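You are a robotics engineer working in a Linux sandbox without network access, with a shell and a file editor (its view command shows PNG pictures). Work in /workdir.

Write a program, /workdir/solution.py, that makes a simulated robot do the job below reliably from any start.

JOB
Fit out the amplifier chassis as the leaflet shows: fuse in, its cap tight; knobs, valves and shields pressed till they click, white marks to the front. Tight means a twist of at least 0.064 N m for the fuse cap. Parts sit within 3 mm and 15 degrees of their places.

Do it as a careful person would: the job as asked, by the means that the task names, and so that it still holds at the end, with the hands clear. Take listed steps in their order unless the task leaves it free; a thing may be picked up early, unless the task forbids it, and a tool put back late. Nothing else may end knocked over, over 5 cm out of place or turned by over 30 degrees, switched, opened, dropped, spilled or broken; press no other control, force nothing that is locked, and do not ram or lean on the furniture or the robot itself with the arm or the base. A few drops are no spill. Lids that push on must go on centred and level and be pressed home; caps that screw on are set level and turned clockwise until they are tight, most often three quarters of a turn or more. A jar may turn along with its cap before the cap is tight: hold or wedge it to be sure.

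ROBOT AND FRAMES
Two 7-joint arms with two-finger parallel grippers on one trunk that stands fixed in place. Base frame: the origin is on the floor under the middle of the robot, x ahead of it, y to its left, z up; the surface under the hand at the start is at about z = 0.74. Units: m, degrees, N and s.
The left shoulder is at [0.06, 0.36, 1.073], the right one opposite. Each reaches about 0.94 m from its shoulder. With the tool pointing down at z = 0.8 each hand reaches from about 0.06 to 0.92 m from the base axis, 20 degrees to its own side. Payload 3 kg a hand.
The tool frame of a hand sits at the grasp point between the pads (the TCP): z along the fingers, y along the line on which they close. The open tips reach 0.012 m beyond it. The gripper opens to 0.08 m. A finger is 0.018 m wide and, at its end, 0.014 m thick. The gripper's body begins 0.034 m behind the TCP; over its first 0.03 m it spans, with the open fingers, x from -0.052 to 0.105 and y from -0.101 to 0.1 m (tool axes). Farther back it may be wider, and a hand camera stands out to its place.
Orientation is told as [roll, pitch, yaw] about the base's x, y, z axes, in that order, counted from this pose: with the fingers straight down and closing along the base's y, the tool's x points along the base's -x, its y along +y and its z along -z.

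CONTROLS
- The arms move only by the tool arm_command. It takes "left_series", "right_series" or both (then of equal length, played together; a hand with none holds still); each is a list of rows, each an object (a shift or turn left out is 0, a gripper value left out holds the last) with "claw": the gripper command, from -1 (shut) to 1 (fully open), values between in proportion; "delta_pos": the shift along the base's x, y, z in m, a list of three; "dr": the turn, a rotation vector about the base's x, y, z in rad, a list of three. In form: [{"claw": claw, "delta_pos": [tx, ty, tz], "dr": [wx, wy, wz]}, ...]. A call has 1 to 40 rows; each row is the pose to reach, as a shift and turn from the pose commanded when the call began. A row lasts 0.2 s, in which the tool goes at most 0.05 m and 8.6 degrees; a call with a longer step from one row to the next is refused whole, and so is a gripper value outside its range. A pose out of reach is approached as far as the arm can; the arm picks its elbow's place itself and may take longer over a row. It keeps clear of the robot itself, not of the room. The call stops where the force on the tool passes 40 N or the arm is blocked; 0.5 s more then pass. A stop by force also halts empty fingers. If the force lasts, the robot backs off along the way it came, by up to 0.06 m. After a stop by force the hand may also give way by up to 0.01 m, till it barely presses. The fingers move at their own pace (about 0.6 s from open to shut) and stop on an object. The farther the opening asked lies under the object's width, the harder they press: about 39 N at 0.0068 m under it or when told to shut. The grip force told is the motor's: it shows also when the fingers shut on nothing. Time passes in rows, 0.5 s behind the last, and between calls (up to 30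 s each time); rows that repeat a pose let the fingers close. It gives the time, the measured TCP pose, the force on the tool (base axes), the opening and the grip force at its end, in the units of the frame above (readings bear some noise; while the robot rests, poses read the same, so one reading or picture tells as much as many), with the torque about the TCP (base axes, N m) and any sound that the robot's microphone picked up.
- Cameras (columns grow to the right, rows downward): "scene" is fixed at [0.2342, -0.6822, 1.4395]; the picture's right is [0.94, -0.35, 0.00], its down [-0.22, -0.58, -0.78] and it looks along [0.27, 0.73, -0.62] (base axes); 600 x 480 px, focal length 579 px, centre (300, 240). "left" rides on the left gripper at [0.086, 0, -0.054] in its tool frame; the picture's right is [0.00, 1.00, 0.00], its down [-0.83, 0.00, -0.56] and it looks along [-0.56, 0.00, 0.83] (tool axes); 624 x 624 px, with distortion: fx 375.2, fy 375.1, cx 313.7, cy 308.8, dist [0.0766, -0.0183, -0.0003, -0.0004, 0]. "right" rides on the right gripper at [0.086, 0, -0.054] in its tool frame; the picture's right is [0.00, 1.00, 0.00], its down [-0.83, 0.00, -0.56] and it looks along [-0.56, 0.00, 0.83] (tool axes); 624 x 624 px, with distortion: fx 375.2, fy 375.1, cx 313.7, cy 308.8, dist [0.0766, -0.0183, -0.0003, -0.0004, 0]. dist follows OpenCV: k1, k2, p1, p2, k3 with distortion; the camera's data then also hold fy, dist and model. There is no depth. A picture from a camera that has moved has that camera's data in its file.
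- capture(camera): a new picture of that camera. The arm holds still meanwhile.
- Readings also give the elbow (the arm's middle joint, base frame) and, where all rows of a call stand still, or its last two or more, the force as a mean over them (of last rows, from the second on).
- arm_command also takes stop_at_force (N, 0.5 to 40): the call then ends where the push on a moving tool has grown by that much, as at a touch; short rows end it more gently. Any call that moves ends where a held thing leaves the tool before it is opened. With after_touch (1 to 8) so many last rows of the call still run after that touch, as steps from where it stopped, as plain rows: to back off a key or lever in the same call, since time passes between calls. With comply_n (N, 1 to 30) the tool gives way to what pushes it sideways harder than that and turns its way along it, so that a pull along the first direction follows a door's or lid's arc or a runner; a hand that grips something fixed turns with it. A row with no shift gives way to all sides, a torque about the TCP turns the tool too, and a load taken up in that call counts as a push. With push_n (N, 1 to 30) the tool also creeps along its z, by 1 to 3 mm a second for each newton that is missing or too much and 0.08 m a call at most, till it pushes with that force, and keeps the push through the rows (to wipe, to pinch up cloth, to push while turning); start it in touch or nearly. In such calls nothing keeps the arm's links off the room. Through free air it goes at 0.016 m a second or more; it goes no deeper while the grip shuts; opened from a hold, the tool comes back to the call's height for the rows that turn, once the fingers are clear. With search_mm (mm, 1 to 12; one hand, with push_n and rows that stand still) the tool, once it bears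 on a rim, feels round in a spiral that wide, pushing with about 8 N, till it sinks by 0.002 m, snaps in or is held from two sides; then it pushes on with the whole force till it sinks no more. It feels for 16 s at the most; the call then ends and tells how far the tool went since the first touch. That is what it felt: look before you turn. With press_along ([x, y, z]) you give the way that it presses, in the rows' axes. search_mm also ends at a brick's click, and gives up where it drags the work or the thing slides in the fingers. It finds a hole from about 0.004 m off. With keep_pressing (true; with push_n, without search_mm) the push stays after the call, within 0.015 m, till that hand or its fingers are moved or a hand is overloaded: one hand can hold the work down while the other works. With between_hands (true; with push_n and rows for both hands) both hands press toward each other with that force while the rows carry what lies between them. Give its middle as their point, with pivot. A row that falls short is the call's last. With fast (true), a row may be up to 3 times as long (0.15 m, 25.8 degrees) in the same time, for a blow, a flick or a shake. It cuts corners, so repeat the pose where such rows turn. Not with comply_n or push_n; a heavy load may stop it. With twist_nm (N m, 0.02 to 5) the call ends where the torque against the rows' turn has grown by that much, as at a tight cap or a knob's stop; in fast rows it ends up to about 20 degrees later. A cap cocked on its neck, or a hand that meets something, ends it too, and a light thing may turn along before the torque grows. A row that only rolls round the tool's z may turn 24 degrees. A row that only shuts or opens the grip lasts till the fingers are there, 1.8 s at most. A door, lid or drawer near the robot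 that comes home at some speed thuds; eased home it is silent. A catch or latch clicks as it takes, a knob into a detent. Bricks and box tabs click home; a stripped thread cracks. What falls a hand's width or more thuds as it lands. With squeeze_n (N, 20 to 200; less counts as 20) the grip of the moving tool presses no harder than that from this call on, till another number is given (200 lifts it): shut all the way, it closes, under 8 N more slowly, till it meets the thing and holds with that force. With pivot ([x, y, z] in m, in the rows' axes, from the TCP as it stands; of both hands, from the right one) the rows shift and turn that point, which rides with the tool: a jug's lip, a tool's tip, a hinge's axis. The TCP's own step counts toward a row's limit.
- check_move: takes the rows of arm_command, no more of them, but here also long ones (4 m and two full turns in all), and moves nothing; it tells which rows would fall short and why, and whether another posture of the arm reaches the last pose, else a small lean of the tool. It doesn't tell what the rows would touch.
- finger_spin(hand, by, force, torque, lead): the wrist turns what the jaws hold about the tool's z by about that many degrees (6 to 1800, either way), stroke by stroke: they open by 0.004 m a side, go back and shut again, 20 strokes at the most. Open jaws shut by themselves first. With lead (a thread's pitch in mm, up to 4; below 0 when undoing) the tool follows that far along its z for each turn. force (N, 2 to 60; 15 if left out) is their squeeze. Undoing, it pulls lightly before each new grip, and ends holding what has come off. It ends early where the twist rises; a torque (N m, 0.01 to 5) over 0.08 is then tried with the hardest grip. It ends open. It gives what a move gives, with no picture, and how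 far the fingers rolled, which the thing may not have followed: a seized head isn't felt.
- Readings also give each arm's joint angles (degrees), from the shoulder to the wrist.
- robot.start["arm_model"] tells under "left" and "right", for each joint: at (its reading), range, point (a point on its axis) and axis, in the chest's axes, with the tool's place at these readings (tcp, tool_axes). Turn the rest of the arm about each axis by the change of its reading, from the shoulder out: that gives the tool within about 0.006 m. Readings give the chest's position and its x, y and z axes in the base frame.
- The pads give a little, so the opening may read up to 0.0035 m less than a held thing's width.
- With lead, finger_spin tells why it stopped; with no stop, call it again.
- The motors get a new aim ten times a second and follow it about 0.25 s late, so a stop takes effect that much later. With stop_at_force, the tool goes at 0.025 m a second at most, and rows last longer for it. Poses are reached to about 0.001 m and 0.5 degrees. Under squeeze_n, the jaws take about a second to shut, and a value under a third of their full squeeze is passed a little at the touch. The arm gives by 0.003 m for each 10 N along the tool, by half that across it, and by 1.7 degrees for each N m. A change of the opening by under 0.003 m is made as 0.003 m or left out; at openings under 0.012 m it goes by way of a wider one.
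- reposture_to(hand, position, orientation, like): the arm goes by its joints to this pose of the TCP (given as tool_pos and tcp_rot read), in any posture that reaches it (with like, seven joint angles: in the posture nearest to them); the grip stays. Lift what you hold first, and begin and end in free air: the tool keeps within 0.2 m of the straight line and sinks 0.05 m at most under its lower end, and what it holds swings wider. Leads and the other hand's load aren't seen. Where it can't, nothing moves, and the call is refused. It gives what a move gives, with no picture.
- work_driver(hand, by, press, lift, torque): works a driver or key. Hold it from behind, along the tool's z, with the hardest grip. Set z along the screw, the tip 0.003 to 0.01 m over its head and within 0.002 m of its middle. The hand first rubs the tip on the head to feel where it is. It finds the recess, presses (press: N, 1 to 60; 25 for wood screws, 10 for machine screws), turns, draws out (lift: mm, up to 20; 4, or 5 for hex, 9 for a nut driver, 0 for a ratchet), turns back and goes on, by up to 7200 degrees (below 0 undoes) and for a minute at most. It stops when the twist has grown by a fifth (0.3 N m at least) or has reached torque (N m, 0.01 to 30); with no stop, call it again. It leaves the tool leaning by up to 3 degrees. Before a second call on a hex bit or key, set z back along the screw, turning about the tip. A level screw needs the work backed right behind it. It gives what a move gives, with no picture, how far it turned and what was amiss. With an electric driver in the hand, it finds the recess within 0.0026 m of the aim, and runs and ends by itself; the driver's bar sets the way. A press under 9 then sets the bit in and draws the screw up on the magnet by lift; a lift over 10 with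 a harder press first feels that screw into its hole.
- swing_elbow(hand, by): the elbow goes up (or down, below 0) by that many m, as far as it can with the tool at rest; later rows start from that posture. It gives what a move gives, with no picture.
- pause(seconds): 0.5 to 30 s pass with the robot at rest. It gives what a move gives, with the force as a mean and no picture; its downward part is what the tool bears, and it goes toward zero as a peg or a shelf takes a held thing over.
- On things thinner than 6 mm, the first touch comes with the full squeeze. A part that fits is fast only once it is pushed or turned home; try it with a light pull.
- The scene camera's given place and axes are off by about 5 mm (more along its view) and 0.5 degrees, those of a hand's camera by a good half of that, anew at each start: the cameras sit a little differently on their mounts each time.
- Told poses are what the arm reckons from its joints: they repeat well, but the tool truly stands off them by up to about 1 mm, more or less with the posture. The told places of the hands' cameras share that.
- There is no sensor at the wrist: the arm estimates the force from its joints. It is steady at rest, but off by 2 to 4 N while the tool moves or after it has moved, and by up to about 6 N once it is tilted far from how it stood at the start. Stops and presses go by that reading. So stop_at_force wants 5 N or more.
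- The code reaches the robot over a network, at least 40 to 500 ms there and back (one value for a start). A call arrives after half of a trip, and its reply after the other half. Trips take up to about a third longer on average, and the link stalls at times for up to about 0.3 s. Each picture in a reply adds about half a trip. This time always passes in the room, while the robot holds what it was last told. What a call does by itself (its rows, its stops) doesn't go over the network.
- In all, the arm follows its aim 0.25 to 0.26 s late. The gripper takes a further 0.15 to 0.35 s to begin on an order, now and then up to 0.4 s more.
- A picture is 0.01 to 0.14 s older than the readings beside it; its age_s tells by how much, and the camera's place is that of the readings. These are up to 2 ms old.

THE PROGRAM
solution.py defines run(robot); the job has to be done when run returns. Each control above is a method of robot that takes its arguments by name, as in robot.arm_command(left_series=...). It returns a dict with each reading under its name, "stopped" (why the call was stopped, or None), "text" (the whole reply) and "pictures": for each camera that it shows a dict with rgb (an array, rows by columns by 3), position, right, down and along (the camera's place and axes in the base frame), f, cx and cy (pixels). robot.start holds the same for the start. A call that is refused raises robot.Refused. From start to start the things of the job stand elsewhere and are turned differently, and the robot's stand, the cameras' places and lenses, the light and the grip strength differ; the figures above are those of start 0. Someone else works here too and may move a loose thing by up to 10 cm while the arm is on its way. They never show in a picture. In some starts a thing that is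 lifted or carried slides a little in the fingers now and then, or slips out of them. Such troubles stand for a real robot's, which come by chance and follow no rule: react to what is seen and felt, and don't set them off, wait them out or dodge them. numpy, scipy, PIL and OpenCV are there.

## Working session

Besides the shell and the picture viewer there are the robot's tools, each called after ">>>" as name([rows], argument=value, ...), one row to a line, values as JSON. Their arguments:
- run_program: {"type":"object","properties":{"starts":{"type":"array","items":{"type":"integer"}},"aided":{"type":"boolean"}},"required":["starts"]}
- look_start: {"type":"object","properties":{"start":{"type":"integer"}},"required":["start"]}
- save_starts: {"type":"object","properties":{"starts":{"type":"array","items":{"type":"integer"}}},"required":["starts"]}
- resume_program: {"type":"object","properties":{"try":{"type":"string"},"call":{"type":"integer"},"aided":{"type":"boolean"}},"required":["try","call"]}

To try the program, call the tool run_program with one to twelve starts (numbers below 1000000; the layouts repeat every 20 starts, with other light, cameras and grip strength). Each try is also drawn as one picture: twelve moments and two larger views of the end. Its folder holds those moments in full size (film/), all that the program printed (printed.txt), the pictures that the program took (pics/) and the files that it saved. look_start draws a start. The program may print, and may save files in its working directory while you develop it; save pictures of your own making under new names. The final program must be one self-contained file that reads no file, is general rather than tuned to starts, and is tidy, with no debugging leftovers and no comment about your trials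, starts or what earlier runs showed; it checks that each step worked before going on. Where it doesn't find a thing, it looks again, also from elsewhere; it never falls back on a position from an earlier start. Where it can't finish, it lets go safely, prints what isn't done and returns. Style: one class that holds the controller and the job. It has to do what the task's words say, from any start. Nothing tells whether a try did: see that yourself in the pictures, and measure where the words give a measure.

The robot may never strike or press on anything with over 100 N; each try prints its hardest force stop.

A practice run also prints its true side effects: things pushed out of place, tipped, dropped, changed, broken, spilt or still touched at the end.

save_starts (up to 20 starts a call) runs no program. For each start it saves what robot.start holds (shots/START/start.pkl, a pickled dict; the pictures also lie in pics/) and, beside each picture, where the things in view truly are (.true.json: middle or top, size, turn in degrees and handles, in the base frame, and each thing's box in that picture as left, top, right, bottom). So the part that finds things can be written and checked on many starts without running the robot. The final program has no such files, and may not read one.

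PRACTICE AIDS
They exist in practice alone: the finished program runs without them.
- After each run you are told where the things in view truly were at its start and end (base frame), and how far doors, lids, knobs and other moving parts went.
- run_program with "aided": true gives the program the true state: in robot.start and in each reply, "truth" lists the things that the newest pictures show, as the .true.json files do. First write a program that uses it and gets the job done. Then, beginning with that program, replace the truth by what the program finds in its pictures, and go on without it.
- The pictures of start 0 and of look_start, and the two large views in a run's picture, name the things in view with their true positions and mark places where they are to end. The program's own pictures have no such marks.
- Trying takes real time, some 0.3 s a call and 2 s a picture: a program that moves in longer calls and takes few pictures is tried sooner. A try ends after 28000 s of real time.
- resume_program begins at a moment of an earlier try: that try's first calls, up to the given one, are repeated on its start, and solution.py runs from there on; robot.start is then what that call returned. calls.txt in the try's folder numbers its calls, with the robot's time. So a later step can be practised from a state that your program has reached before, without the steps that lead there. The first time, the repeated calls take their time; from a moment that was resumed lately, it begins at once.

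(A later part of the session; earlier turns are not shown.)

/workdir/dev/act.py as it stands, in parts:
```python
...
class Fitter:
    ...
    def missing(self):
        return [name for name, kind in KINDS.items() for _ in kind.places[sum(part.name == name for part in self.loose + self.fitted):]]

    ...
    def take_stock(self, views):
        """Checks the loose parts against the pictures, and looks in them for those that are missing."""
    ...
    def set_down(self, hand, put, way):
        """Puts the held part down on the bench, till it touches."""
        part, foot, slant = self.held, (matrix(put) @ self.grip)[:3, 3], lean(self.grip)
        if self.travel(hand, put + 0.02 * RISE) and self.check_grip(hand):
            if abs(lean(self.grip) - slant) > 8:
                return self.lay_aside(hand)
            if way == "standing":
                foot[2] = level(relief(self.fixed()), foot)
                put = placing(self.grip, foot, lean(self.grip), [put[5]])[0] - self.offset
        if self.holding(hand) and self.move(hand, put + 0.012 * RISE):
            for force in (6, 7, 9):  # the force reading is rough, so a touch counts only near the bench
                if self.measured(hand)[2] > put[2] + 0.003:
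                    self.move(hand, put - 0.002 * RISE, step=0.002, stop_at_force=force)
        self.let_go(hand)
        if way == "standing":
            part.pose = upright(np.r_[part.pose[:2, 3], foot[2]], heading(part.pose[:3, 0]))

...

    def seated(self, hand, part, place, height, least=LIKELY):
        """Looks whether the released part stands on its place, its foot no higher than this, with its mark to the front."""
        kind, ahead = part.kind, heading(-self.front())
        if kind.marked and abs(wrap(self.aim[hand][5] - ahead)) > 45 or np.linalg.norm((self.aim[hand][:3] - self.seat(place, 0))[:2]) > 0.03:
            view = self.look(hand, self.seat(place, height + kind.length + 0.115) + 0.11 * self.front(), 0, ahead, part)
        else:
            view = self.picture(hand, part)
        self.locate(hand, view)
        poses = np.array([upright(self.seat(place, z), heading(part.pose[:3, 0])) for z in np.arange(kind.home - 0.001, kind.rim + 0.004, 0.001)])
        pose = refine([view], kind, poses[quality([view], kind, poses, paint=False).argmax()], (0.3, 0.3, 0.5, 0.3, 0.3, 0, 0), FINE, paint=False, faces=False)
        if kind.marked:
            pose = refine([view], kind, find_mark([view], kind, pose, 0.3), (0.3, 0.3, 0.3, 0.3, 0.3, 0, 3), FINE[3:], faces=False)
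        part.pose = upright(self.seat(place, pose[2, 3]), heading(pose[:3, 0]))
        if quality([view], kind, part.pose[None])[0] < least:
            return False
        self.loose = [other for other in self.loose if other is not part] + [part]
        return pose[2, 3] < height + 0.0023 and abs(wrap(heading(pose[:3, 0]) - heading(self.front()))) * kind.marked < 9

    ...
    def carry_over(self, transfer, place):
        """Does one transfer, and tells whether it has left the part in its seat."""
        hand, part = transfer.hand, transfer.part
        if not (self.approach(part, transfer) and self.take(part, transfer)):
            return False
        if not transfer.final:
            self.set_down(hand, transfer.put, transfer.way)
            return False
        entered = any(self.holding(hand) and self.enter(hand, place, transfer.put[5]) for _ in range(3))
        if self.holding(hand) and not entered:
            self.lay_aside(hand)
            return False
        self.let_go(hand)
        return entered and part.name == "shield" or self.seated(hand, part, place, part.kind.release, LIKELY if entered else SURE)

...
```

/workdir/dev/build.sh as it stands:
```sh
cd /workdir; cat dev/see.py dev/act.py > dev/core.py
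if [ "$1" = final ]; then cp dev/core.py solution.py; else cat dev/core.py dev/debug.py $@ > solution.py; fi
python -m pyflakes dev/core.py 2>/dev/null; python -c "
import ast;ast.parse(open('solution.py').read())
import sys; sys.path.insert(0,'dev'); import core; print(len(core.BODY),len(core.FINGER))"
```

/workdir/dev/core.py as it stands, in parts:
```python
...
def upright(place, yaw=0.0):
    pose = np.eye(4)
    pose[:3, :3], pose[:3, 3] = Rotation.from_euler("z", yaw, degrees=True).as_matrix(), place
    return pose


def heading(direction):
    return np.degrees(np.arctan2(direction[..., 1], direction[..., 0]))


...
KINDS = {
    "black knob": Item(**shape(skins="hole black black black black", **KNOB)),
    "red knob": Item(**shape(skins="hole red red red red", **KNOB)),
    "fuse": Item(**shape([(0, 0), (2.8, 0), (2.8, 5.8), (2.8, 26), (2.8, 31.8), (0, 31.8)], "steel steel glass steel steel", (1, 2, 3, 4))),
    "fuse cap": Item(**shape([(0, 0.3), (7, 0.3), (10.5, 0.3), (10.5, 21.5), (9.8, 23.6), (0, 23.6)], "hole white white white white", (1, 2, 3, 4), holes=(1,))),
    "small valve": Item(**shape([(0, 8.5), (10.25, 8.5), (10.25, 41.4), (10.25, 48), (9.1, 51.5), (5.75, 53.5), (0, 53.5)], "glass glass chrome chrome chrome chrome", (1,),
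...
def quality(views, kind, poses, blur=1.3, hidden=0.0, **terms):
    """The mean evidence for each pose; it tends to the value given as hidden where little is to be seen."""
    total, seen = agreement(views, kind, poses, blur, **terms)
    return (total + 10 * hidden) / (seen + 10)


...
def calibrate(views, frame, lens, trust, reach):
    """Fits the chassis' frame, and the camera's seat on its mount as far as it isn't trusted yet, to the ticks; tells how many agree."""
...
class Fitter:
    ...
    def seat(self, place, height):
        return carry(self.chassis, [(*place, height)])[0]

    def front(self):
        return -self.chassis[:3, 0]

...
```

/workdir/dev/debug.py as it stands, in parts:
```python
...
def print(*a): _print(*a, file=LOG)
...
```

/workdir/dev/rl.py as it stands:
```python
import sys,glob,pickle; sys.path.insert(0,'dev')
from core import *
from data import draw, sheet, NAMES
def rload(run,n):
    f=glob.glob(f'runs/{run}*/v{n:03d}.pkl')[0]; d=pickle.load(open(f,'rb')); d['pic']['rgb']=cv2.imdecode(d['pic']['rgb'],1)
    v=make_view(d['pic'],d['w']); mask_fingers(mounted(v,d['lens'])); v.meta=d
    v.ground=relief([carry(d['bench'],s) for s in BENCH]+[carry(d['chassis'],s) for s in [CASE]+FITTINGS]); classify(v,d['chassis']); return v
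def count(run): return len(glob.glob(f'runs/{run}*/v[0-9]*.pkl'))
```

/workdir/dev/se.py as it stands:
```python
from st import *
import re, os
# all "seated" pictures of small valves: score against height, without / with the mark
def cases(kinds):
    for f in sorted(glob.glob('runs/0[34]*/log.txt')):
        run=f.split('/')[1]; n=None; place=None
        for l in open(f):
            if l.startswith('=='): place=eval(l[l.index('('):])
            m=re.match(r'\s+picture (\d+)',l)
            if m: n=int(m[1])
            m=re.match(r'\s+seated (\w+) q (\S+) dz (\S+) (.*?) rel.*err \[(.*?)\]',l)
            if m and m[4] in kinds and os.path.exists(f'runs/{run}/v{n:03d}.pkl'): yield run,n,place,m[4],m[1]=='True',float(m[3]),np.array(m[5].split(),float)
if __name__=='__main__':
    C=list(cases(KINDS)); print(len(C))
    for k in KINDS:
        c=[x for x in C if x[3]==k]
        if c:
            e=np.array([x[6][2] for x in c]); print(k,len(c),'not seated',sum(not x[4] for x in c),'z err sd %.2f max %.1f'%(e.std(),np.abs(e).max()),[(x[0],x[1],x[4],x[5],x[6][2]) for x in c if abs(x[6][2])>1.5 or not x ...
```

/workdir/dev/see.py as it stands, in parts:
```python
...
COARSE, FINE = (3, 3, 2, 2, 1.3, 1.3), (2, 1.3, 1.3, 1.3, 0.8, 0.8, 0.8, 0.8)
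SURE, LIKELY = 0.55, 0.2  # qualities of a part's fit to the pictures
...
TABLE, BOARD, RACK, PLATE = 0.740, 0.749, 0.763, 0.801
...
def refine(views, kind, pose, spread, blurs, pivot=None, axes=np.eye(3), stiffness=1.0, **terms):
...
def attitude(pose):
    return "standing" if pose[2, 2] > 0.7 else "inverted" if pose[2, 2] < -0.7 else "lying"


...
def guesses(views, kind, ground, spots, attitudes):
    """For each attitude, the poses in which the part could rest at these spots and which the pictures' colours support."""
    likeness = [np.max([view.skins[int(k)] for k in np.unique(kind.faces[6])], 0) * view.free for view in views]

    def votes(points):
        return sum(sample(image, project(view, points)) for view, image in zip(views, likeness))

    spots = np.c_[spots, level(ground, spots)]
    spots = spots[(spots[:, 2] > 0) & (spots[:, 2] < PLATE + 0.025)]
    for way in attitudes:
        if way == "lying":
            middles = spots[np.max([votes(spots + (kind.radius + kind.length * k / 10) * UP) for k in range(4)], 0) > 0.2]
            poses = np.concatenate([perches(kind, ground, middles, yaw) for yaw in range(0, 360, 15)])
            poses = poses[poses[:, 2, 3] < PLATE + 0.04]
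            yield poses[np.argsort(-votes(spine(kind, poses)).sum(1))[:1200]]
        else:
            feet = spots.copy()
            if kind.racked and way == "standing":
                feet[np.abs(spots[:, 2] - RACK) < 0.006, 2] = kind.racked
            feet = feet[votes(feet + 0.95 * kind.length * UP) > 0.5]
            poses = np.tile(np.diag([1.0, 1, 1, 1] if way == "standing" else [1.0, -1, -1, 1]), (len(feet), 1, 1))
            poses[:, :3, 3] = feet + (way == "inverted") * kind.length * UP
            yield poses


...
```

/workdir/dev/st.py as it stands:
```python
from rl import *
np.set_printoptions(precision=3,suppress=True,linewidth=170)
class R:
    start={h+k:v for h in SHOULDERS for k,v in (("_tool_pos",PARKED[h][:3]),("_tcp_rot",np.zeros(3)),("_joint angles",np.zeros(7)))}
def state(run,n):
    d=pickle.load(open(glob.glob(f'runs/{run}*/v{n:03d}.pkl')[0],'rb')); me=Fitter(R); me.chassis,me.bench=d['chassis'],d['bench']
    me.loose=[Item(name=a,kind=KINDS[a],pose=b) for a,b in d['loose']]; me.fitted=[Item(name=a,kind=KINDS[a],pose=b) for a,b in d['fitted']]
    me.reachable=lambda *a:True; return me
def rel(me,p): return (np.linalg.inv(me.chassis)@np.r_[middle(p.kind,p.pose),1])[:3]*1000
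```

```bash
cd /workdir && cat > dev/se2.py <<'E'
from se import *
for run,n in (('046_start281',54),('036_start262',57),('031_start223',49),('035_start250',49),('044_start279',30)):
    c=[x for x in cases(KINDS) if x[0]==run and x[1]==n][0]
    v=rload(run,n); me=state(run,n); kind=KINDS[c[3]]; me.chassis=calibrate([v],me.chassis,v.meta['lens'],1,0.005)[0]
    zs=np.arange(kind.home-0.001,kind.rim+0.004,0.001); poses=np.array([upright(me.seat(c[2],z),heading(me.front())) for z in zs])
    print(run,n,c[3:]); print(' z   ',np.round((zs-kind.release)*1000)); 
    for name,t in (('plain',dict(paint=False)),('paint',{}),('edges',dict(paint=False,faces=False)),('e+p',dict(faces=False))): print(' '+name,np.round(quality([v],kind,poses,**t),2))
E
python dev/se2.py; grep -h -A0 "seated False" runs/031_start223/log.txt runs/035_start250/log.txt runs/044_start279/log.txt runs/036_start262/log.txt | cut -c1-200
```

```text
046_start281 54 ('small valve', False, 8.6, array([ 0.1, -0.3,  8.3]))
 z    [-2. -1.  0.  1.  2.  3.  4.  5.  6.  7.  8.  9. 10.]
 plain [0.47 0.56 0.63 0.54 0.59 0.63 0.6  0.57 0.5  0.58 0.67 0.61 0.54]
 paint [0.72 0.8  0.84 0.77 0.79 0.83 0.8  0.77 0.73 0.8  0.87 0.78 0.73]
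 edges [0.41 0.56 0.69 0.53 0.62 0.66 0.64 0.57 0.44 0.54 0.71 0.63 0.51]
 e+p [0.82 0.93 0.99 0.88 0.92 0.95 0.92 0.88 0.81 0.9  1.   0.88 0.81]
036_start262 57 ('small valve', False, 5.7, array([-0.6,  0.4,  5.5]))
 z    [-2. -1.  0.  1.  2.  3.  4.  5.  6.  7.  8.  9. 10.]
 plain [0.39 0.45 0.46 0.41 0.4  0.4  0.43 0.47 0.47 0.44 0.43 0.4  0.41]
 paint [0.16 0.21 0.22 0.19 0.18 0.19 0.21 0.22 0.23 0.22 0.23 0.18 0.18]
 edges [0.31 0.43 0.41 0.31 0.28 0.28 0.34 0.41 0.4  0.31 0.29 0.23 0.23]
 e+p [-0.01  0.06  0.06  0.01  0.    0.01  0.04  0.05  0.06  0.03  0.04 -0.03 -0.03]
031_start223 49 ('small valve', False, -0.4, array([-1.2, -0.4, -0.7]))
 z    [-2. -1.  0.  1.  2.  3.  4.  5.  6.  7.  8.  9. 10.]
 plain [0.55 0.66 0.75 0.64 0.67 0.63 0.62 0.59 0.57 0.54 0.59 0.55 0.47]
 paint [0.18 0.28 0.37 0.3  0.31 0.29 0.28 0.25 0.24 0.24 0.31 0.25 0.2 ]
 edges [0.52 0.69 0.87 0.68 0.74 0.64 0.63 0.58 0.52 0.46 0.56 0.51 0.4 ]
 e+p [-0.03  0.1   0.24  0.14  0.15  0.12  0.11  0.07  0.05  0.04  0.15  0.07  0.03]
035_start250 49 ('small valve', False, -0.9, array([ 0.9,  0.3, -1.1]))
 z    [-2. -1.  0.  1.  2.  3.  4.  5.  6.  7.  8.  9. 10.]
 plain [0.53 0.63 0.57 0.49 0.44 0.47 0.47 0.47 0.47 0.45 0.47 0.42 0.38]
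 paint [0.16 0.24 0.21 0.15 0.12 0.16 0.15 0.16 0.18 0.19 0.19 0.15 0.12]
 edges [0.53 0.72 0.63 0.5  0.37 0.41 0.42 0.43 0.46 0.42 0.44 0.37 0.31]
 e+p [-0.04  0.09  0.05 -0.03 -0.08 -0.04 -0.04 -0.01  0.02  0.04  0.02 -0.01 -0.04]
044_start279 30 ('red knob', False, 0.9, array([1. , 0.3, 0.4]))
 z    [-2. -1.  0.  1.  2.  3.  4.  5.  6.  7.  8.  9. 10. 11. 12. 13.]
 plain [ 0.52  0.64  0.8   0.84  0.65  0.43  0.36  0.22  0.18  0.13  0.09 -0.01 -0.09 -0.11 -0.1  -0.16]
 paint [ 0.42  0.52  0.62  0.62  0.4   0.19  0.13  0.04  0.03 -0.01 -0.04 -0.13 -0.19 -0.18 -0.17 -0.21]
 edges [ 0.3   0.55  0.82  0.9   0.68  0.35  0.19  0.09  0.08  0.06  0.01 -0.04 -0.05 -0.01 -0.02 -0.06]
 e+p [ 0.21  0.38  0.52  0.52  0.27 -0.01 -0.12 -0.15 -0.13 -0.13 -0.16 -0.23 -0.22 -0.17 -0.16 -0.17]
   seated False q 1.12 dz -0.4 small valve rel [ -6.   -0.  830.3] tilt 0.0 mark -169 | err [-1.2 -0.4 -0.7] true tilt 0 mark -170
--
   seated False q 1.00 dz -0.9 small valve rel [ -6.    0.  829.9] tilt 0.0 mark -169 | err [ 0.9  0.3 -1.1] true tilt 0 mark -169
--
   seated False q 1.12 dz 0.9 red knob rel [-55.  -55.  814.4] tilt 0.0 mark 155 | err [1.  0.3 0.4] true tilt 0 mark 155
--
   seated False q 0.51 dz 5.7 small valve rel [ -6.    0.  836.5] tilt 0.0 mark 170 | err [-0.6  0.4  5.5] true tilt 0 mark 174
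```

```bash
cd /workdir && cp dev/see.py dev/see_046.py && cp dev/act.py dev/act_046.py && python - <<'E'
s=open('dev/act.py').read()
s=s.replace('''    def seated(self, hand, part, place, height, least=LIKELY):
        """Looks whether the released part stands on its place, its foot no higher than this, with its mark to the front."""
        kind, ahead = part.kind, heading(-self.front())
''','''    def seated(self, hand, part, place, height, felt=True):
        """Looks whether the released part stands on its place at this height, its mark to the front; less doubtfully if it was felt to go in."""
        kind, ahead, highest = part.kind, heading(-self.front()), height + 0.0023
''')
s=s.replace('''        pose = refine([view], kind, poses[quality([view], kind, poses, paint=False).argmax()], (0.3, 0.3, 0.5, 0.3, 0.3, 0, 0), FINE, paint=False, faces=False)
''','''        scores = quality([view], kind, poses, paint=False) - 0.12 * felt * (poses[:, 2, 3] > highest - 0.001)
        pose = refine([view], kind, poses[scores.argmax()], (0.3, 0.3, 0.5, 0.3, 0.3, 0, 0), FINE, paint=False, faces=False)
''')
s=s.replace("part.pose[None])[0] < least:","part.pose[None])[0] < (LIKELY if felt else SURE):")
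s=s.replace("return pose[2, 3] < height + 0.0023 and","return pose[2, 3] < highest and")
s=s.replace("part.kind.release, LIKELY if entered else SURE)","part.kind.release, entered)")
open('dev/act.py','w').write(s)
s=open('dev/see.py').read()
s=s.replace('''            if kind.racked and way == "standing":
                feet[np.abs(spots[:, 2] - RACK) < 0.006, 2] = kind.racked
''','''            if way == "standing":
                feet[np.abs(spots[:, 2] - kind.rim) < 0.0025, 2] = kind.release
                if kind.racked:
                    feet[np.abs(spots[:, 2] - RACK) < 0.006, 2] = kind.racked
''')
open('dev/see.py','w').write(s)
E
sh dev/build.sh
cat > dev/se3.py <<'E'
from st import *
import time
for run,ns in (('046_start281',range(61,67)),('046_start281',range(67,75))):
    me=state(run,ns[-1]); views=[rload(run,n) for n in ns]; t=time.time(); print(me.missing()); me.take_stock(views)
    for p in me.loose: print('  ',p.name,rel(me,p).round(1),attitude(p.pose),round(heading(p.pose[:3,0])))
    print(time.time()-t)
E
python dev/se3.py
cat > dev/se4.py <<'E'
from se import *
# for every seated picture: the margin by which a too-high foot beats the right one
out={}
for run,n,place,name,ok,dz,err in cases(KINDS):
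    if run[:3] in('032','033','040','041','042') or name=='fuse cap': continue
    v=rload(run,n); me=state(run,n); kind=KINDS[name]; me.chassis=calibrate([v],me.chassis,v.meta['lens'],1,0.005)[0]
    zs=np.arange(kind.home-0.001,kind.rim+0.004,0.001); poses=np.array([upright(me.seat(place,z),heading(me.front())) for z in zs])
    q=quality([v],kind,poses,paint=False); hi=zs>kind.release+0.0013
    out.setdefault(name,[]).append((q[hi].max()-q[~hi].max(),run,n,ok,q[~hi].max()))
for k,c in out.items():
    c.sort(reverse=True); print(k,len(c),'median %.2f'%np.median([x[0] for x in c]),[(round(float(x[0]),2),x[1][:3]+x[1][9:],x[2],x[3],round(float(x[4]),2)) for x in c[:5]])
E
timeout 550 python dev/se4.py | cut -c1-400
```

```text
1125 168
['small valve']
   shield [-12.2 300.1 779.5] standing -1
   shield [-63.3 311.  762.6] lying 93
   shield [-132.   299.5  779.5] standing 1
   power valve [  16.9 -228.7  800. ] standing -162
   power valve [ -53.9 -228.2  800. ] standing -179
   rectifier [-123.7 -228.6  792. ] standing 148
   small valve [-12.6 225.5 778.7] standing -164
   small valve [-72.3 225.2 778.7] standing 148
   small valve [ -6.3   0.6 830.7] standing -177
8.360099077224731
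['small valve']
   shield [-12.1 300.1 779.5] standing -2
   shield [-64.  310.5 763.8] lying -37
   shield [-132.3  299.6  779.5] standing 2
   power valve [  16.2 -228.3  800. ] standing -160
   power valve [ -53.9 -228.3  800. ] standing 179
   rectifier [-122.9 -228.1  792. ] standing 150
   small valve [-11.8 225.3 778.7] standing -165
   small valve [-71.8 224.9 778.7] standing 148
   small valve [ -6.2   0.5 830.7] standing -179
8.413804531097412
black knob 168 median -0.22 [(-0.07, '044276', 14, True, 0.79), (-0.11, '030208', 20, True, 0.55), (-0.11, '036261', 25, True, 0.63), (-0.12, '039264', 25, True, 0.6), (-0.12, '034248', 19, True, 0.49)]
red knob 57 median -0.19 [(-0.03, '030208', 30, True, 0.74), (-0.06, '036257', 29, True, 0.76), (-0.09, '046296', 38, True, 0.79), (-0.09, '035256', 30, True, 0.87), (-0.11, '036261', 30, True, 0.8)]
fuse 56 median -0.52 [(-0.35, '038269', 36, True, 0.58), (-0.41, '038267', 36, True, 0.66), (-0.42, '036262', 44, True, 0.63), (-0.43, '046282', 44, True, 0.75), (-0.43, '036254', 35, True, 0.66)]
small valve 169 median -0.19 [(0.03, '046281', 54, False, 0.63), (0.01, '036262', 57, False, 0.46), (-0.01, '038264', 47, True, 0.59), (-0.02, '036260', 49, True, 0.63), (-0.02, '039264', 47, True, 0.57)]
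rectifier 55 median -0.09 [(0.19, '039273', 73, False, -0.4), (0.11, '036261', 78, False, -0.47), (-0.01, '036260', 87, True, 0.57), (-0.03, '036257', 79, True, 0.62), (-0.03, '036258', 78, True, 0.63)]
power valve 106 median -0.10 [(-0.0, '036261', 111, True, 0.76), (-0.0, '030208', 86, True, 0.71), (-0.01, '038264', 80, False, -0.26), (-0.02, '046284', 81, True, 0.72), (-0.03, '031222', 99, True, 0.67)]
shield 1 median 0.14 [(0.14, '039267', 71, False, 0.32)]
```

```bash
cd /workdir && sh dev/build.sh final && wc -l solution.py && grep -c "truth\|pickle\|open(" solution.py; grep -n "#" solution.py | cut -c1-170; grep -n "^class \|print(" solution.py | cut -c1-150
```

```text
1125 168
1312 solution.py
0
11:SURE, LIKELY = 0.55, 0.2  # qualities of a part's fit to the pictures
57:PRINT += [block((0.125, 0.3), (y, y + 0.1), (TABLE, 0.85)) for y in np.arange(-4, 4) / 10]  # the leaflet
102:# Ranges of warmth and of lightness, both counted from the board's, and how much a match tells.
122:# How each part is handled: the grip's height above its foot and the opening read there, the foot's height in a rack,
123:# on meeting its seat, when it is let go and at home, and its places in the leaflet's order.
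580:TIP_GAP = 0.0008  # on top of the finest map's margin
581:LEAD = 0.0015  # of the fuse cap's thread
582:TIGHT = 0.1  # N m; above the twist asked for, as its reading is rough
714:        self.offset = np.zeros(6)  # from the tool's reading to its place as the last picture has it
720:    # What stands where
751:    # Moving
775:            if np.linalg.norm(turn - last) > np.pi:  # the turn goes on beyond a half
825:        if stuck:  # the hand swings wide in a big change of posture, so a small one lifts it first
856:    # Looking
956:    # Planning
995:                    cost += 8 * np.clip(0.6 - grip[0, 0], 0, 0.25)  # the camera is to see the mark
1061:    # Handling
1141:            for force in (6, 7, 9):  # the force reading is rough, so a touch counts only near the bench
705:class Fitter:
1305:            print("The robot refused a move:", refusal)
1308:        print("Not fitted: " + ", ".join(undone) if undone else "All parts are fitted.")
```

>>> run_program(starts=[300,301,302,303,304,305,306,307,308,309])

```text
start 300: the program ran to its end; ended at 880 s after 432 calls; force stops 0; side effects: none; picture: runs/047_start300/film.png
truly, at the start (base frame, m): long fuse middle [0.465, -0.235, 0.765], turned -90.0 degrees; black pointer knob middle [0.45, 0.16, 0.757], turned -90.0 degrees; black pointer knob middle [0.45, -0.01, 0.757], turned -55.0 degrees; black pointer knob middle [0.45, 0.103, 0.757], turned -120.0 degrees; red pointer knob middle [0.45, 0.046, 0.757], turned -80.0 degrees; small valve middle [0.46, 0.295, 0.779], turned -90.0 degrees; valve shield middle [0.442, 0.386, 0.764], turned 11.0 degrees; small valve middle [0.52, 0.295, 0.779], turned -120.0 degrees; valve shield middle [0.52, 0.37, 0.779], turned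 -90.0 degrees; small valve middle [0.58, 0.295, 0.779], turned -75.0 degrees; valve shield middle [0.58, 0.37, 0.779], turned -90.0 degrees; power valve middle [0.605, -0.158, 0.8], turned -70.0 degrees; power valve middle [0.535, -0.158, 0.8], turned -90.0 degrees; rectifier valve middle [0.465, -0.158, 0.792], turned -125.0 degrees; fuse cap middle [0.527, -0.306, 0.75], turned 178.0 degrees; amplifier chassis middle [0.59, 0.07, 0.806], turned -90.0 degrees
truly, at the end (base frame, m): black pointer knob middle [0.535, 0.125, 0.813], turned -90.0 degrees; black pointer knob middle [0.535, 0.18, 0.813], turned -91.0 degrees; black pointer knob middle [0.535, 0.07, 0.813], turned -90.0 degrees; red pointer knob middle [0.535, 0.015, 0.813], turned -90.0 degrees; small valve middle [0.584, 0.07, 0.83], turned -91.0 degrees; valve shield middle [0.584, 0.18, 0.832], turned 151.0 degrees; small valve middle [0.584, 0.125, 0.83], turned -90.0 degrees; valve shield middle [0.584, 0.07, 0.832], turned -90.0 degrees; small valve middle [0.584, 0.18, 0.83], turned -90.0 degrees; valve shield middle [0.584, 0.125, 0.832], turned -90.0 degrees; power valve middle [0.638, 0.073, 0.853], turned -88.0 degrees; power valve middle [0.638, 0.128, 0.853], turned -90.0 degrees; rectifier valve middle [0.638, 0.018, 0.845], turned -88.0 degrees; fuse cap middle [0.584, -0.005, 0.825], turned -109.0 degrees; amplifier chassis middle [0.59, 0.07, 0.806], turned -90.0 degrees; brown parts board middle [0.55, 0.07, 0.752], turned -90.0 degrees
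All parts are fitted.

start 301: the simulator could not run this start; take another

start 302: the simulator could not run this start; take another

start 303: the simulator could not run this start; take another

start 304: the program ran to its end; ended at 809 s after 393 calls; force stops 0; side effects: none; picture: runs/047_start304/film.png
truly, at the start (base frame, m): long fuse middle [0.515, -0.385, 0.765], turned -90.0 degrees; black pointer knob middle [0.5, 0.01, 0.757], turned -90.0 degrees; black pointer knob middle [0.5, -0.16, 0.757], turned -55.0 degrees; black pointer knob middle [0.5, -0.047, 0.757], turned -120.0 degrees; red pointer knob middle [0.5, -0.104, 0.757], turned -80.0 degrees; small valve middle [0.51, 0.145, 0.779], turned -90.0 degrees; valve shield middle [0.51, 0.22, 0.779], turned -90.0 degrees; small valve middle [0.57, 0.145, 0.779], turned -120.0 degrees; valve shield middle [0.57, 0.22, 0.779], turned -90.0 degrees; small valve middle [0.63, 0.145, 0.779], turned -75.0 degrees; valve shield middle [0.63, 0.22, 0.779], turned -90.0 degrees; power valve middle [0.655, -0.308, 0.8], turned -70.0 degrees; power valve middle [0.585, -0.308, 0.8], turned -90.0 degrees; rectifier valve middle [0.515, -0.308, 0.792], turned -125.0 degrees; fuse cap middle [0.497, -0.229, 0.761], turned 34.0 degrees; amplifier chassis middle [0.64, -0.08, 0.806], turned -90.0 degrees
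truly, at the end (base frame, m): black pointer knob middle [0.585, -0.08, 0.813], turned -89.0 degrees; black pointer knob middle [0.585, 0.03, 0.813], turned -90.0 degrees; black pointer knob middle [0.585, -0.025, 0.813], turned -89.0 degrees; red pointer knob middle [0.585, -0.135, 0.813], turned -90.0 degrees; small valve middle [0.634, -0.08, 0.83], turned -89.0 degrees; valve shield middle [0.634, -0.08, 0.832], turned -91.0 degrees; small valve middle [0.634, -0.025, 0.83], turned -91.0 degrees; valve shield middle [0.634, -0.025, 0.832], turned -90.0 degrees; small valve middle [0.634, 0.03, 0.83], turned -87.0 degrees; valve shield middle [0.634, 0.03, 0.832], turned -90.0 degrees; power valve middle [0.688, -0.077, 0.853], turned -89.0 degrees; power valve middle [0.688, -0.022, 0.853], turned -90.0 degrees; rectifier valve middle [0.688, -0.132, 0.845], turned -84.0 degrees; fuse cap middle [0.634, -0.155, 0.825], turned 35.0 degrees; amplifier chassis middle [0.64, -0.08, 0.806], turned -90.0 degrees; brown parts board middle [0.6, -0.08, 0.752], turned -90.0 degrees
All parts are fitted.

start 305: the program ran to its end; ended at 769 s after 388 calls; force stops 1, the hardest at 40 N; side effects: none; picture: runs/047_start305/film.png
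truly, at the start (base frame, m): black pointer knob middle [0.35, 0.11, 0.757], turned -90.0 degrees; black pointer knob middle [0.35, -0.06, 0.757], turned -55.0 degrees; black pointer knob middle [0.332, 0.067, 0.757], turned 128.0 degrees; red pointer knob middle [0.35, -0.004, 0.757], turned -80.0 degrees; small valve middle [0.36, 0.245, 0.779], turned -90.0 degrees; valve shield middle [0.36, 0.32, 0.779], turned -90.0 degrees; small valve middle [0.42, 0.245, 0.779], turned -120.0 degrees; valve shield middle [0.42, 0.32, 0.779], turned -90.0 degrees; small valve middle [0.48, 0.245, 0.779], turned -75.0 degrees; valve shield middle [0.48, 0.32, 0.779], turned -90.0 degrees; power valve middle [0.505, -0.208, 0.8], turned -70.0 degrees; power valve middle [0.435, -0.208, 0.8], turned -90.0 degrees; rectifier valve middle [0.365, -0.208, 0.792], turned -125.0 degrees; fuse cap middle [0.33, -0.136, 0.761], turned 65.0 degrees; amplifier chassis middle [0.49, 0.02, 0.806], turned -90.0 degrees; brown parts board middle [0.45, 0.02, 0.752], turned -90.0 degrees
truly, at the end (base frame, m): black pointer knob middle [0.435, 0.075, 0.813], turned -90.0 degrees; black pointer knob middle [0.435, 0.02, 0.813], turned -90.0 degrees; black pointer knob middle [0.435, 0.13, 0.813], turned -91.0 degrees; red pointer knob middle [0.435, -0.035, 0.813], turned -90.0 degrees; small valve middle [0.484, 0.02, 0.83], turned -92.0 degrees; valve shield middle [0.484, 0.02, 0.832], turned -89.0 degrees; small valve middle [0.484, 0.075, 0.83], turned -88.0 degrees; valve shield middle [0.484, 0.075, 0.832], turned -90.0 degrees; small valve middle [0.484, 0.13, 0.83], turned -91.0 degrees; valve shield middle [0.484, 0.13, 0.832], turned -90.0 degrees; power valve middle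 [0.538, 0.023, 0.853], turned -89.0 degrees; power valve middle [0.538, 0.078, 0.853], turned -90.0 degrees; rectifier valve middle [0.538, -0.032, 0.845], turned -93.0 degrees; fuse cap middle [0.484, -0.055, 0.825], turned 65.0 degrees; amplifier chassis middle [0.49, 0.02, 0.806], turned -90.0 degrees; brown parts board middle [0.45, 0.02, 0.752], turned -90.0 degrees
All parts are fitted.

start 306: the program ran to its end; ended at 989 s after 433 calls; force stops 0; side effects: none; picture: runs/047_start306/film.png
truly, at the start (base frame, m): black pointer knob middle [0.45, 0.11, 0.757], turned -90.0 degrees; black pointer knob middle [0.465, -0.053, 0.757], turned 55.0 degrees; black pointer knob middle [0.45, 0.053, 0.757], turned -120.0 degrees; red pointer knob middle [0.45, -0.004, 0.757], turned -80.0 degrees; small valve middle [0.46, 0.245, 0.779], turned -90.0 degrees; valve shield middle [0.46, 0.32, 0.779], turned -90.0 degrees; small valve middle [0.52, 0.245, 0.779], turned -120.0 degrees; valve shield middle [0.52, 0.32, 0.779], turned -90.0 degrees; small valve middle [0.58, 0.245, 0.779], turned -75.0 degrees; valve shield middle [0.601, 0.325, 0.764], turned 27.0 degrees; power valve middle [0.605, -0.208, 0.8], turned -70.0 degrees; power valve middle [0.535, -0.208, 0.8], turned -90.0 degrees; rectifier valve middle [0.465, -0.208, 0.792], turned -125.0 degrees; fuse cap middle [0.579, -0.355, 0.75], turned 15.0 degrees; amplifier chassis middle [0.59, 0.02, 0.806], turned -90.0 degrees; brown parts board middle [0.55, 0.02, 0.752], turned -90.0 degrees
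truly, at the end (base frame, m): black pointer knob middle [0.535, 0.075, 0.813], turned -90.0 degrees; black pointer knob middle [0.535, 0.02, 0.813], turned -89.0 degrees; black pointer knob middle [0.535, 0.13, 0.813], turned -90.0 degrees; red pointer knob middle [0.535, -0.035, 0.813], turned -90.0 degrees; small valve middle [0.584, 0.02, 0.83], turned -90.0 degrees; valve shield middle [0.584, 0.02, 0.832], turned -90.0 degrees; small valve middle [0.584, 0.075, 0.83], turned -91.0 degrees; valve shield middle [0.584, 0.075, 0.832], turned -90.0 degrees; small valve middle [0.584, 0.13, 0.83], turned -91.0 degrees; valve shield middle [0.584, 0.13, 0.832], turned -135.0 degrees; power valve middle [0.638, 0.023, 0.853], turned -81.0 degrees; power valve middle [0.638, 0.078, 0.853], turned -89.0 degrees; rectifier valve middle [0.638, -0.032, 0.845], turned -92.0 degrees; fuse cap middle [0.584, -0.055, 0.825], turned 72.0 degrees; amplifier chassis middle [0.59, 0.02, 0.806], turned -90.0 degrees; brown parts board middle [0.55, 0.02, 0.752], turned -90.0 degrees
All parts are fitted.

start 307: the program ran to its end; ended at 770 s after 383 calls; force stops 0; side effects: none; picture: runs/047_start307/film.png
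truly, at the start (base frame, m): long fuse middle [0.515, -0.335, 0.765], turned -90.0 degrees; black pointer knob middle [0.5, 0.06, 0.757], turned -90.0 degrees; black pointer knob middle [0.5, -0.11, 0.757], turned -55.0 degrees; black pointer knob middle [0.5, 0.003, 0.757], turned -120.0 degrees; red pointer knob middle [0.5, -0.054, 0.757], turned -80.0 degrees; small valve middle [0.51, 0.195, 0.779], turned -90.0 degrees; valve shield middle [0.51, 0.27, 0.779], turned -90.0 degrees; small valve middle [0.57, 0.195, 0.779], turned -120.0 degrees; valve shield middle [0.57, 0.27, 0.779], turned -90.0 degrees; small valve middle [0.63, 0.195, 0.779], turned -75.0 degrees; valve shield middle [0.63, 0.27, 0.779], turned -90.0 degrees; power valve middle [0.655, -0.258, 0.8], turned -70.0 degrees; power valve middle [0.585, -0.258, 0.8], turned -90.0 degrees; rectifier valve middle [0.515, -0.258, 0.792], turned -125.0 degrees; fuse cap middle [0.494, -0.41, 0.75], turned -13.0 degrees; amplifier chassis middle [0.64, -0.03, 0.806], turned -90.0 degrees
truly, at the end (base frame, m): black pointer knob middle [0.585, -0.03, 0.813], turned -90.0 degrees; black pointer knob middle [0.585, 0.08, 0.813], turned -90.0 degrees; black pointer knob middle [0.585, 0.025, 0.813], turned -90.0 degrees; red pointer knob middle [0.585, -0.085, 0.813], turned -90.0 degrees; small valve middle [0.634, -0.03, 0.83], turned -91.0 degrees; valve shield middle [0.634, -0.03, 0.832], turned -90.0 degrees; small valve middle [0.634, 0.025, 0.83], turned -90.0 degrees; valve shield middle [0.634, 0.025, 0.832], turned -90.0 degrees; small valve middle [0.634, 0.08, 0.83], turned -91.0 degrees; valve shield middle [0.634, 0.08, 0.832], turned -90.0 degrees; power valve middle [0.688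, -0.027, 0.853], turned -89.0 degrees; power valve middle [0.688, 0.028, 0.853], turned -90.0 degrees; rectifier valve middle [0.688, -0.082, 0.845], turned -93.0 degrees; fuse cap middle [0.634, -0.105, 0.825], turned 26.0 degrees; amplifier chassis middle [0.64, -0.03, 0.806], turned -90.0 degrees; brown parts board middle [0.6, -0.03, 0.752], turned -90.0 degrees
All parts are fitted.

start 308: the program ran to its end; ended at 916 s after 411 calls; force stops 0; side effects: none; picture: runs/047_start308/film.png
truly, at the start (base frame, m): long fuse middle [0.515, -0.235, 0.765], turned -90.0 degrees; black pointer knob middle [0.5, 0.16, 0.757], turned -90.0 degrees; black pointer knob middle [0.5, -0.01, 0.757], turned -55.0 degrees; black pointer knob middle [0.511, 0.122, 0.757], turned -39.0 degrees; red pointer knob middle [0.5, 0.046, 0.757], turned -80.0 degrees; small valve middle [0.51, 0.295, 0.779], turned -90.0 degrees; valve shield middle [0.522, 0.355, 0.764], turned -26.0 degrees; small valve middle [0.57, 0.295, 0.779], turned -120.0 degrees; valve shield middle [0.57, 0.37, 0.779], turned -90.0 degrees; small valve middle [0.63, 0.295, 0.779], turned -75.0 degrees; valve shield middle [0.63, 0.37, 0.779], turned -90.0 degrees; power valve middle [0.655, -0.158, 0.8], turned -70.0 degrees; power valve middle [0.585, -0.158, 0.8], turned -90.0 degrees; rectifier valve middle [0.515, -0.158, 0.792], turned -125.0 degrees; fuse cap middle [0.462, -0.243, 0.761], turned 128.0 degrees; amplifier chassis middle [0.64, 0.07, 0.806], turned -90.0 degrees
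truly, at the end (base frame, m): black pointer knob middle [0.585, 0.18, 0.813], turned -90.0 degrees; black pointer knob middle [0.585, 0.125, 0.813], turned -90.0 degrees; black pointer knob middle [0.585, 0.07, 0.813], turned -90.0 degrees; red pointer knob middle [0.585, 0.015, 0.813], turned -89.0 degrees; small valve middle [0.634, 0.07, 0.83], turned -90.0 degrees; valve shield middle [0.634, 0.18, 0.832], turned 155.0 degrees; small valve middle [0.634, 0.125, 0.83], turned -90.0 degrees; valve shield middle [0.634, 0.07, 0.832], turned -90.0 degrees; small valve middle [0.634, 0.18, 0.83], turned -90.0 degrees; valve shield middle [0.634, 0.125, 0.832], turned -73.0 degrees; power valve middle [0.688, 0.073, 0.853], turned -90.0 degrees; power valve middle [0.688, 0.128, 0.853], turned -89.0 degrees; rectifier valve middle [0.688, 0.018, 0.845], turned -90.0 degrees; fuse cap middle [0.634, -0.005, 0.825], turned 124.0 degrees; amplifier chassis middle [0.64, 0.07, 0.806], turned -90.0 degrees; brown parts board middle [0.6, 0.07, 0.752], turned -90.0 degrees
All parts are fitted.

start 309: the program ran to its end; ended at 954 s after 427 calls; force stops 0; side effects: none; picture: runs/047_start309/film.png
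truly, at the start (base frame, m): long fuse middle [0.615, -0.335, 0.765], turned -90.0 degrees; black pointer knob middle [0.6, 0.06, 0.757], turned -90.0 degrees; black pointer knob middle [0.585, -0.109, 0.757], turned 43.0 degrees; black pointer knob middle [0.6, 0.003, 0.757], turned -120.0 degrees; red pointer knob middle [0.585, -0.063, 0.757], turned -26.0 degrees; small valve middle [0.61, 0.195, 0.779], turned -90.0 degrees; valve shield middle [0.592, 0.273, 0.764], turned 37.0 degrees; small valve middle [0.67, 0.195, 0.779], turned -120.0 degrees; valve shield middle [0.67, 0.27, 0.779], turned -90.0 degrees; small valve middle [0.73, 0.195, 0.779], turned -75.0 degrees; valve shield middle [0.73, 0.27, 0.779], turned -90.0 degrees; power valve middle [0.755, -0.258, 0.8], turned -70.0 degrees; power valve middle [0.685, -0.258, 0.8], turned -90.0 degrees; rectifier valve middle [0.615, -0.258, 0.792], turned -125.0 degrees; fuse cap middle [0.592, -0.37, 0.761], turned 80.0 degrees; amplifier chassis middle [0.74, -0.03, 0.806], turned -90.0 degrees
truly, at the end (base frame, m): black pointer knob middle [0.685, 0.025, 0.813], turned -90.0 degrees; black pointer knob middle [0.686, 0.08, 0.813], turned -90.0 degrees; black pointer knob middle [0.685, -0.03, 0.813], turned -89.0 degrees; red pointer knob middle [0.685, -0.085, 0.813], turned -90.0 degrees; small valve middle [0.734, -0.03, 0.83], turned -90.0 degrees; valve shield middle [0.735, 0.08, 0.832], turned -150.0 degrees; small valve middle [0.734, 0.025, 0.83], turned -93.0 degrees; valve shield middle [0.734, -0.03, 0.832], turned -90.0 degrees; small valve middle [0.735, 0.08, 0.83], turned -90.0 degrees; valve shield middle [0.734, 0.025, 0.832], turned -90.0 degrees; power valve middle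 [0.788, -0.027, 0.853], turned -89.0 degrees; power valve middle [0.788, 0.028, 0.853], turned -89.0 degrees; rectifier valve middle [0.788, -0.082, 0.845], turned -90.0 degrees; fuse cap middle [0.734, -0.105, 0.825], turned 49.0 degrees; amplifier chassis middle [0.74, -0.03, 0.806], turned -90.0 degrees; brown parts board middle [0.7, -0.03, 0.752], turned -90.0 degrees
All parts are fitted.
```

```bash
cd /workdir; ls -d runs/047*; for s in 301 302 303; do ls runs/047_start$s 2>&1 | head; done; df -h /workdir /tmp | cut -c1-100; free -m; du -sh runs
```

```text
runs/047_start300
runs/047_start301
runs/047_start302
runs/047_start303
runs/047_start304
runs/047_start305
runs/047_start306
runs/047_start307
runs/047_start308
runs/047_start309
pics
printed.txt
solution.py
pics
printed.txt
solution.py
pics
printed.txt
solution.py
Filesystem      Size  Used Avail Use% Mounted on
/dev/vda        252G   13G   69G  16% /
/dev/vda        252G   13G   69G  16% /
               total        used        free      shared  buff/cache   available
Mem:            3984         387        3120          13         722        3597
Swap:              0           0           0
12G	runs
```

View /workdir/runs/047_start306/film.png

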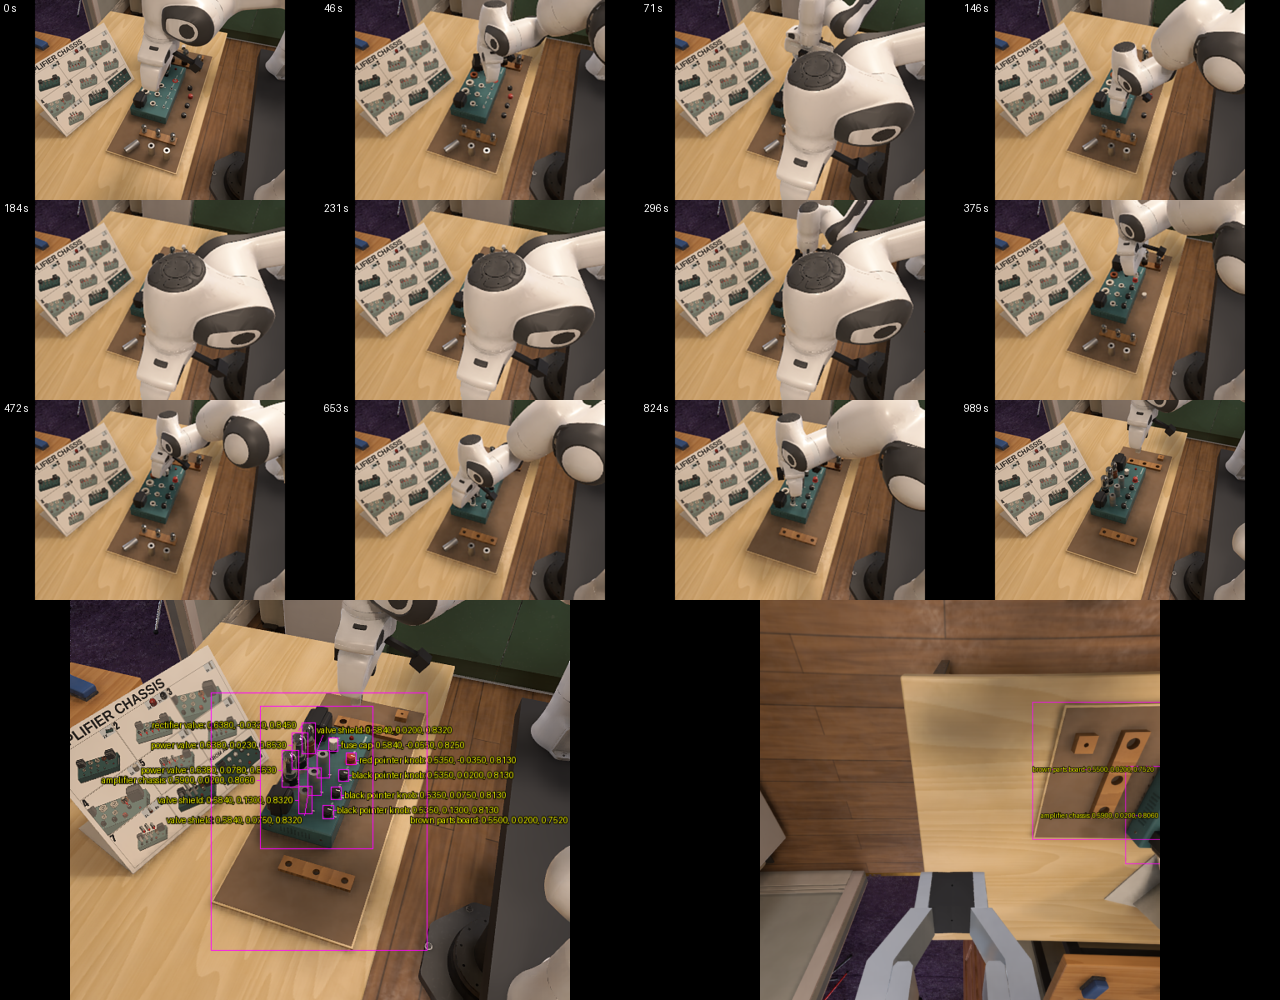

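```bash
cd /workdir && for s in 300 301 302 303 304; do echo "== $s"; ls -la --time-style=full-iso runs/047_start$s | cut -c25-120; ls runs/047_start$s/pics | wc -l; ls --time-style=full-iso -l runs/047_start$s/pics | tail -1 | cut -c25-120; head -c 600 runs/047_start$s/printed.txt; done; du -sh runs/* | sort -h | tail -3; ls -d runs/*/printed.txt | wc -l; for d in runs/*; do [ -f $d/film.png ] || echo -n "$d "; done
```

```text
== 300

nt    4096 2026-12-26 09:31:17.917386876 +0000 .
nt    4096 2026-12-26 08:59:39.729472122 +0000 ..
nt    9800 1970-01-01 00:00:00.000000000 +0000 calls.txt
nt    4096 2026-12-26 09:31:17.841386880 +0000 film
nt 1354652 1970-01-01 00:00:00.000000000 +0000 film.png
nt   12288 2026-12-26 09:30:46.769388275 +0000 pics
nt      22 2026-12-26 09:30:46.961388266 +0000 printed.txt
nt   73291 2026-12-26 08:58:32.384309201 +0000 solution.py
204
 535996 1970-01-01 00:00:00.000000000 +0000 482_left.png
All parts are fitted.
== 301

nt  4096 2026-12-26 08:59:08.261473535 +0000 .
nt  4096 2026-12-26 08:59:39.729472122 +0000 ..
nt  4096 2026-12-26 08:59:50.085471657 +0000 .link
nt  4096 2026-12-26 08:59:50.078342736 +0000 pics
nt     0 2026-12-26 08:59:08.185473538 +0000 printed.txt
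nt 73291 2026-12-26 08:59:07.817456757 +0000 solution.py
26
 553869 1970-01-01 00:00:00.000000000 +0000 027_right.png
== 302

nt  4096 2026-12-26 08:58:37.901474898 +0000 .
nt  4096 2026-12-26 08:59:39.729472122 +0000 ..
nt  4096 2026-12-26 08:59:18.613473070 +0000 .link
nt  4096 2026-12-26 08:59:18.602618661 +0000 pics
nt     0 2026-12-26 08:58:37.884609104 +0000 printed.txt
nt 73291 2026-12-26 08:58:37.481362327 +0000 solution.py
26
 515733 1970-01-01 00:00:00.000000000 +0000 028_right.png
== 303

nt  4096 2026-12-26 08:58:33.513475095 +0000 .
nt  4096 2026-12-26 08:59:39.729472122 +0000 ..
nt  4096 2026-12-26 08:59:16.969473144 +0000 .link
nt  4096 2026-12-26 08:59:16.959684272 +0000 pics
nt     0 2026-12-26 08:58:33.480344949 +0000 printed.txt
nt 73291 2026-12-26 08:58:33.117785871 +0000 solution.py
26
 612034 1970-01-01 00:00:00.000000000 +0000 029_right.png
== 304

nt    4096 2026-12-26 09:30:14.841389709 +0000 .
nt    4096 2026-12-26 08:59:39.729472122 +0000 ..
nt    8896 1970-01-01 00:00:00.000000000 +0000 calls.txt
nt    4096 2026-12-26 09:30:14.753389713 +0000 film
nt 1429200 1970-01-01 00:00:00.000000000 +0000 film.png
nt   12288 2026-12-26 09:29:35.061391495 +0000 pics
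nt      22 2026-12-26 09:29:35.213391489 +0000 printed.txt
nt   73291 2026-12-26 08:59:39.762787798 +0000 solution.py
194
 514640 1970-01-01 00:00:00.000000000 +0000 439_left.png
All parts are fitted.
190M	runs/040_start277
302M	runs/032_start232
309M	runs/033_start230
137
runs/047_start301 runs/047_start302 runs/047_start303 
```

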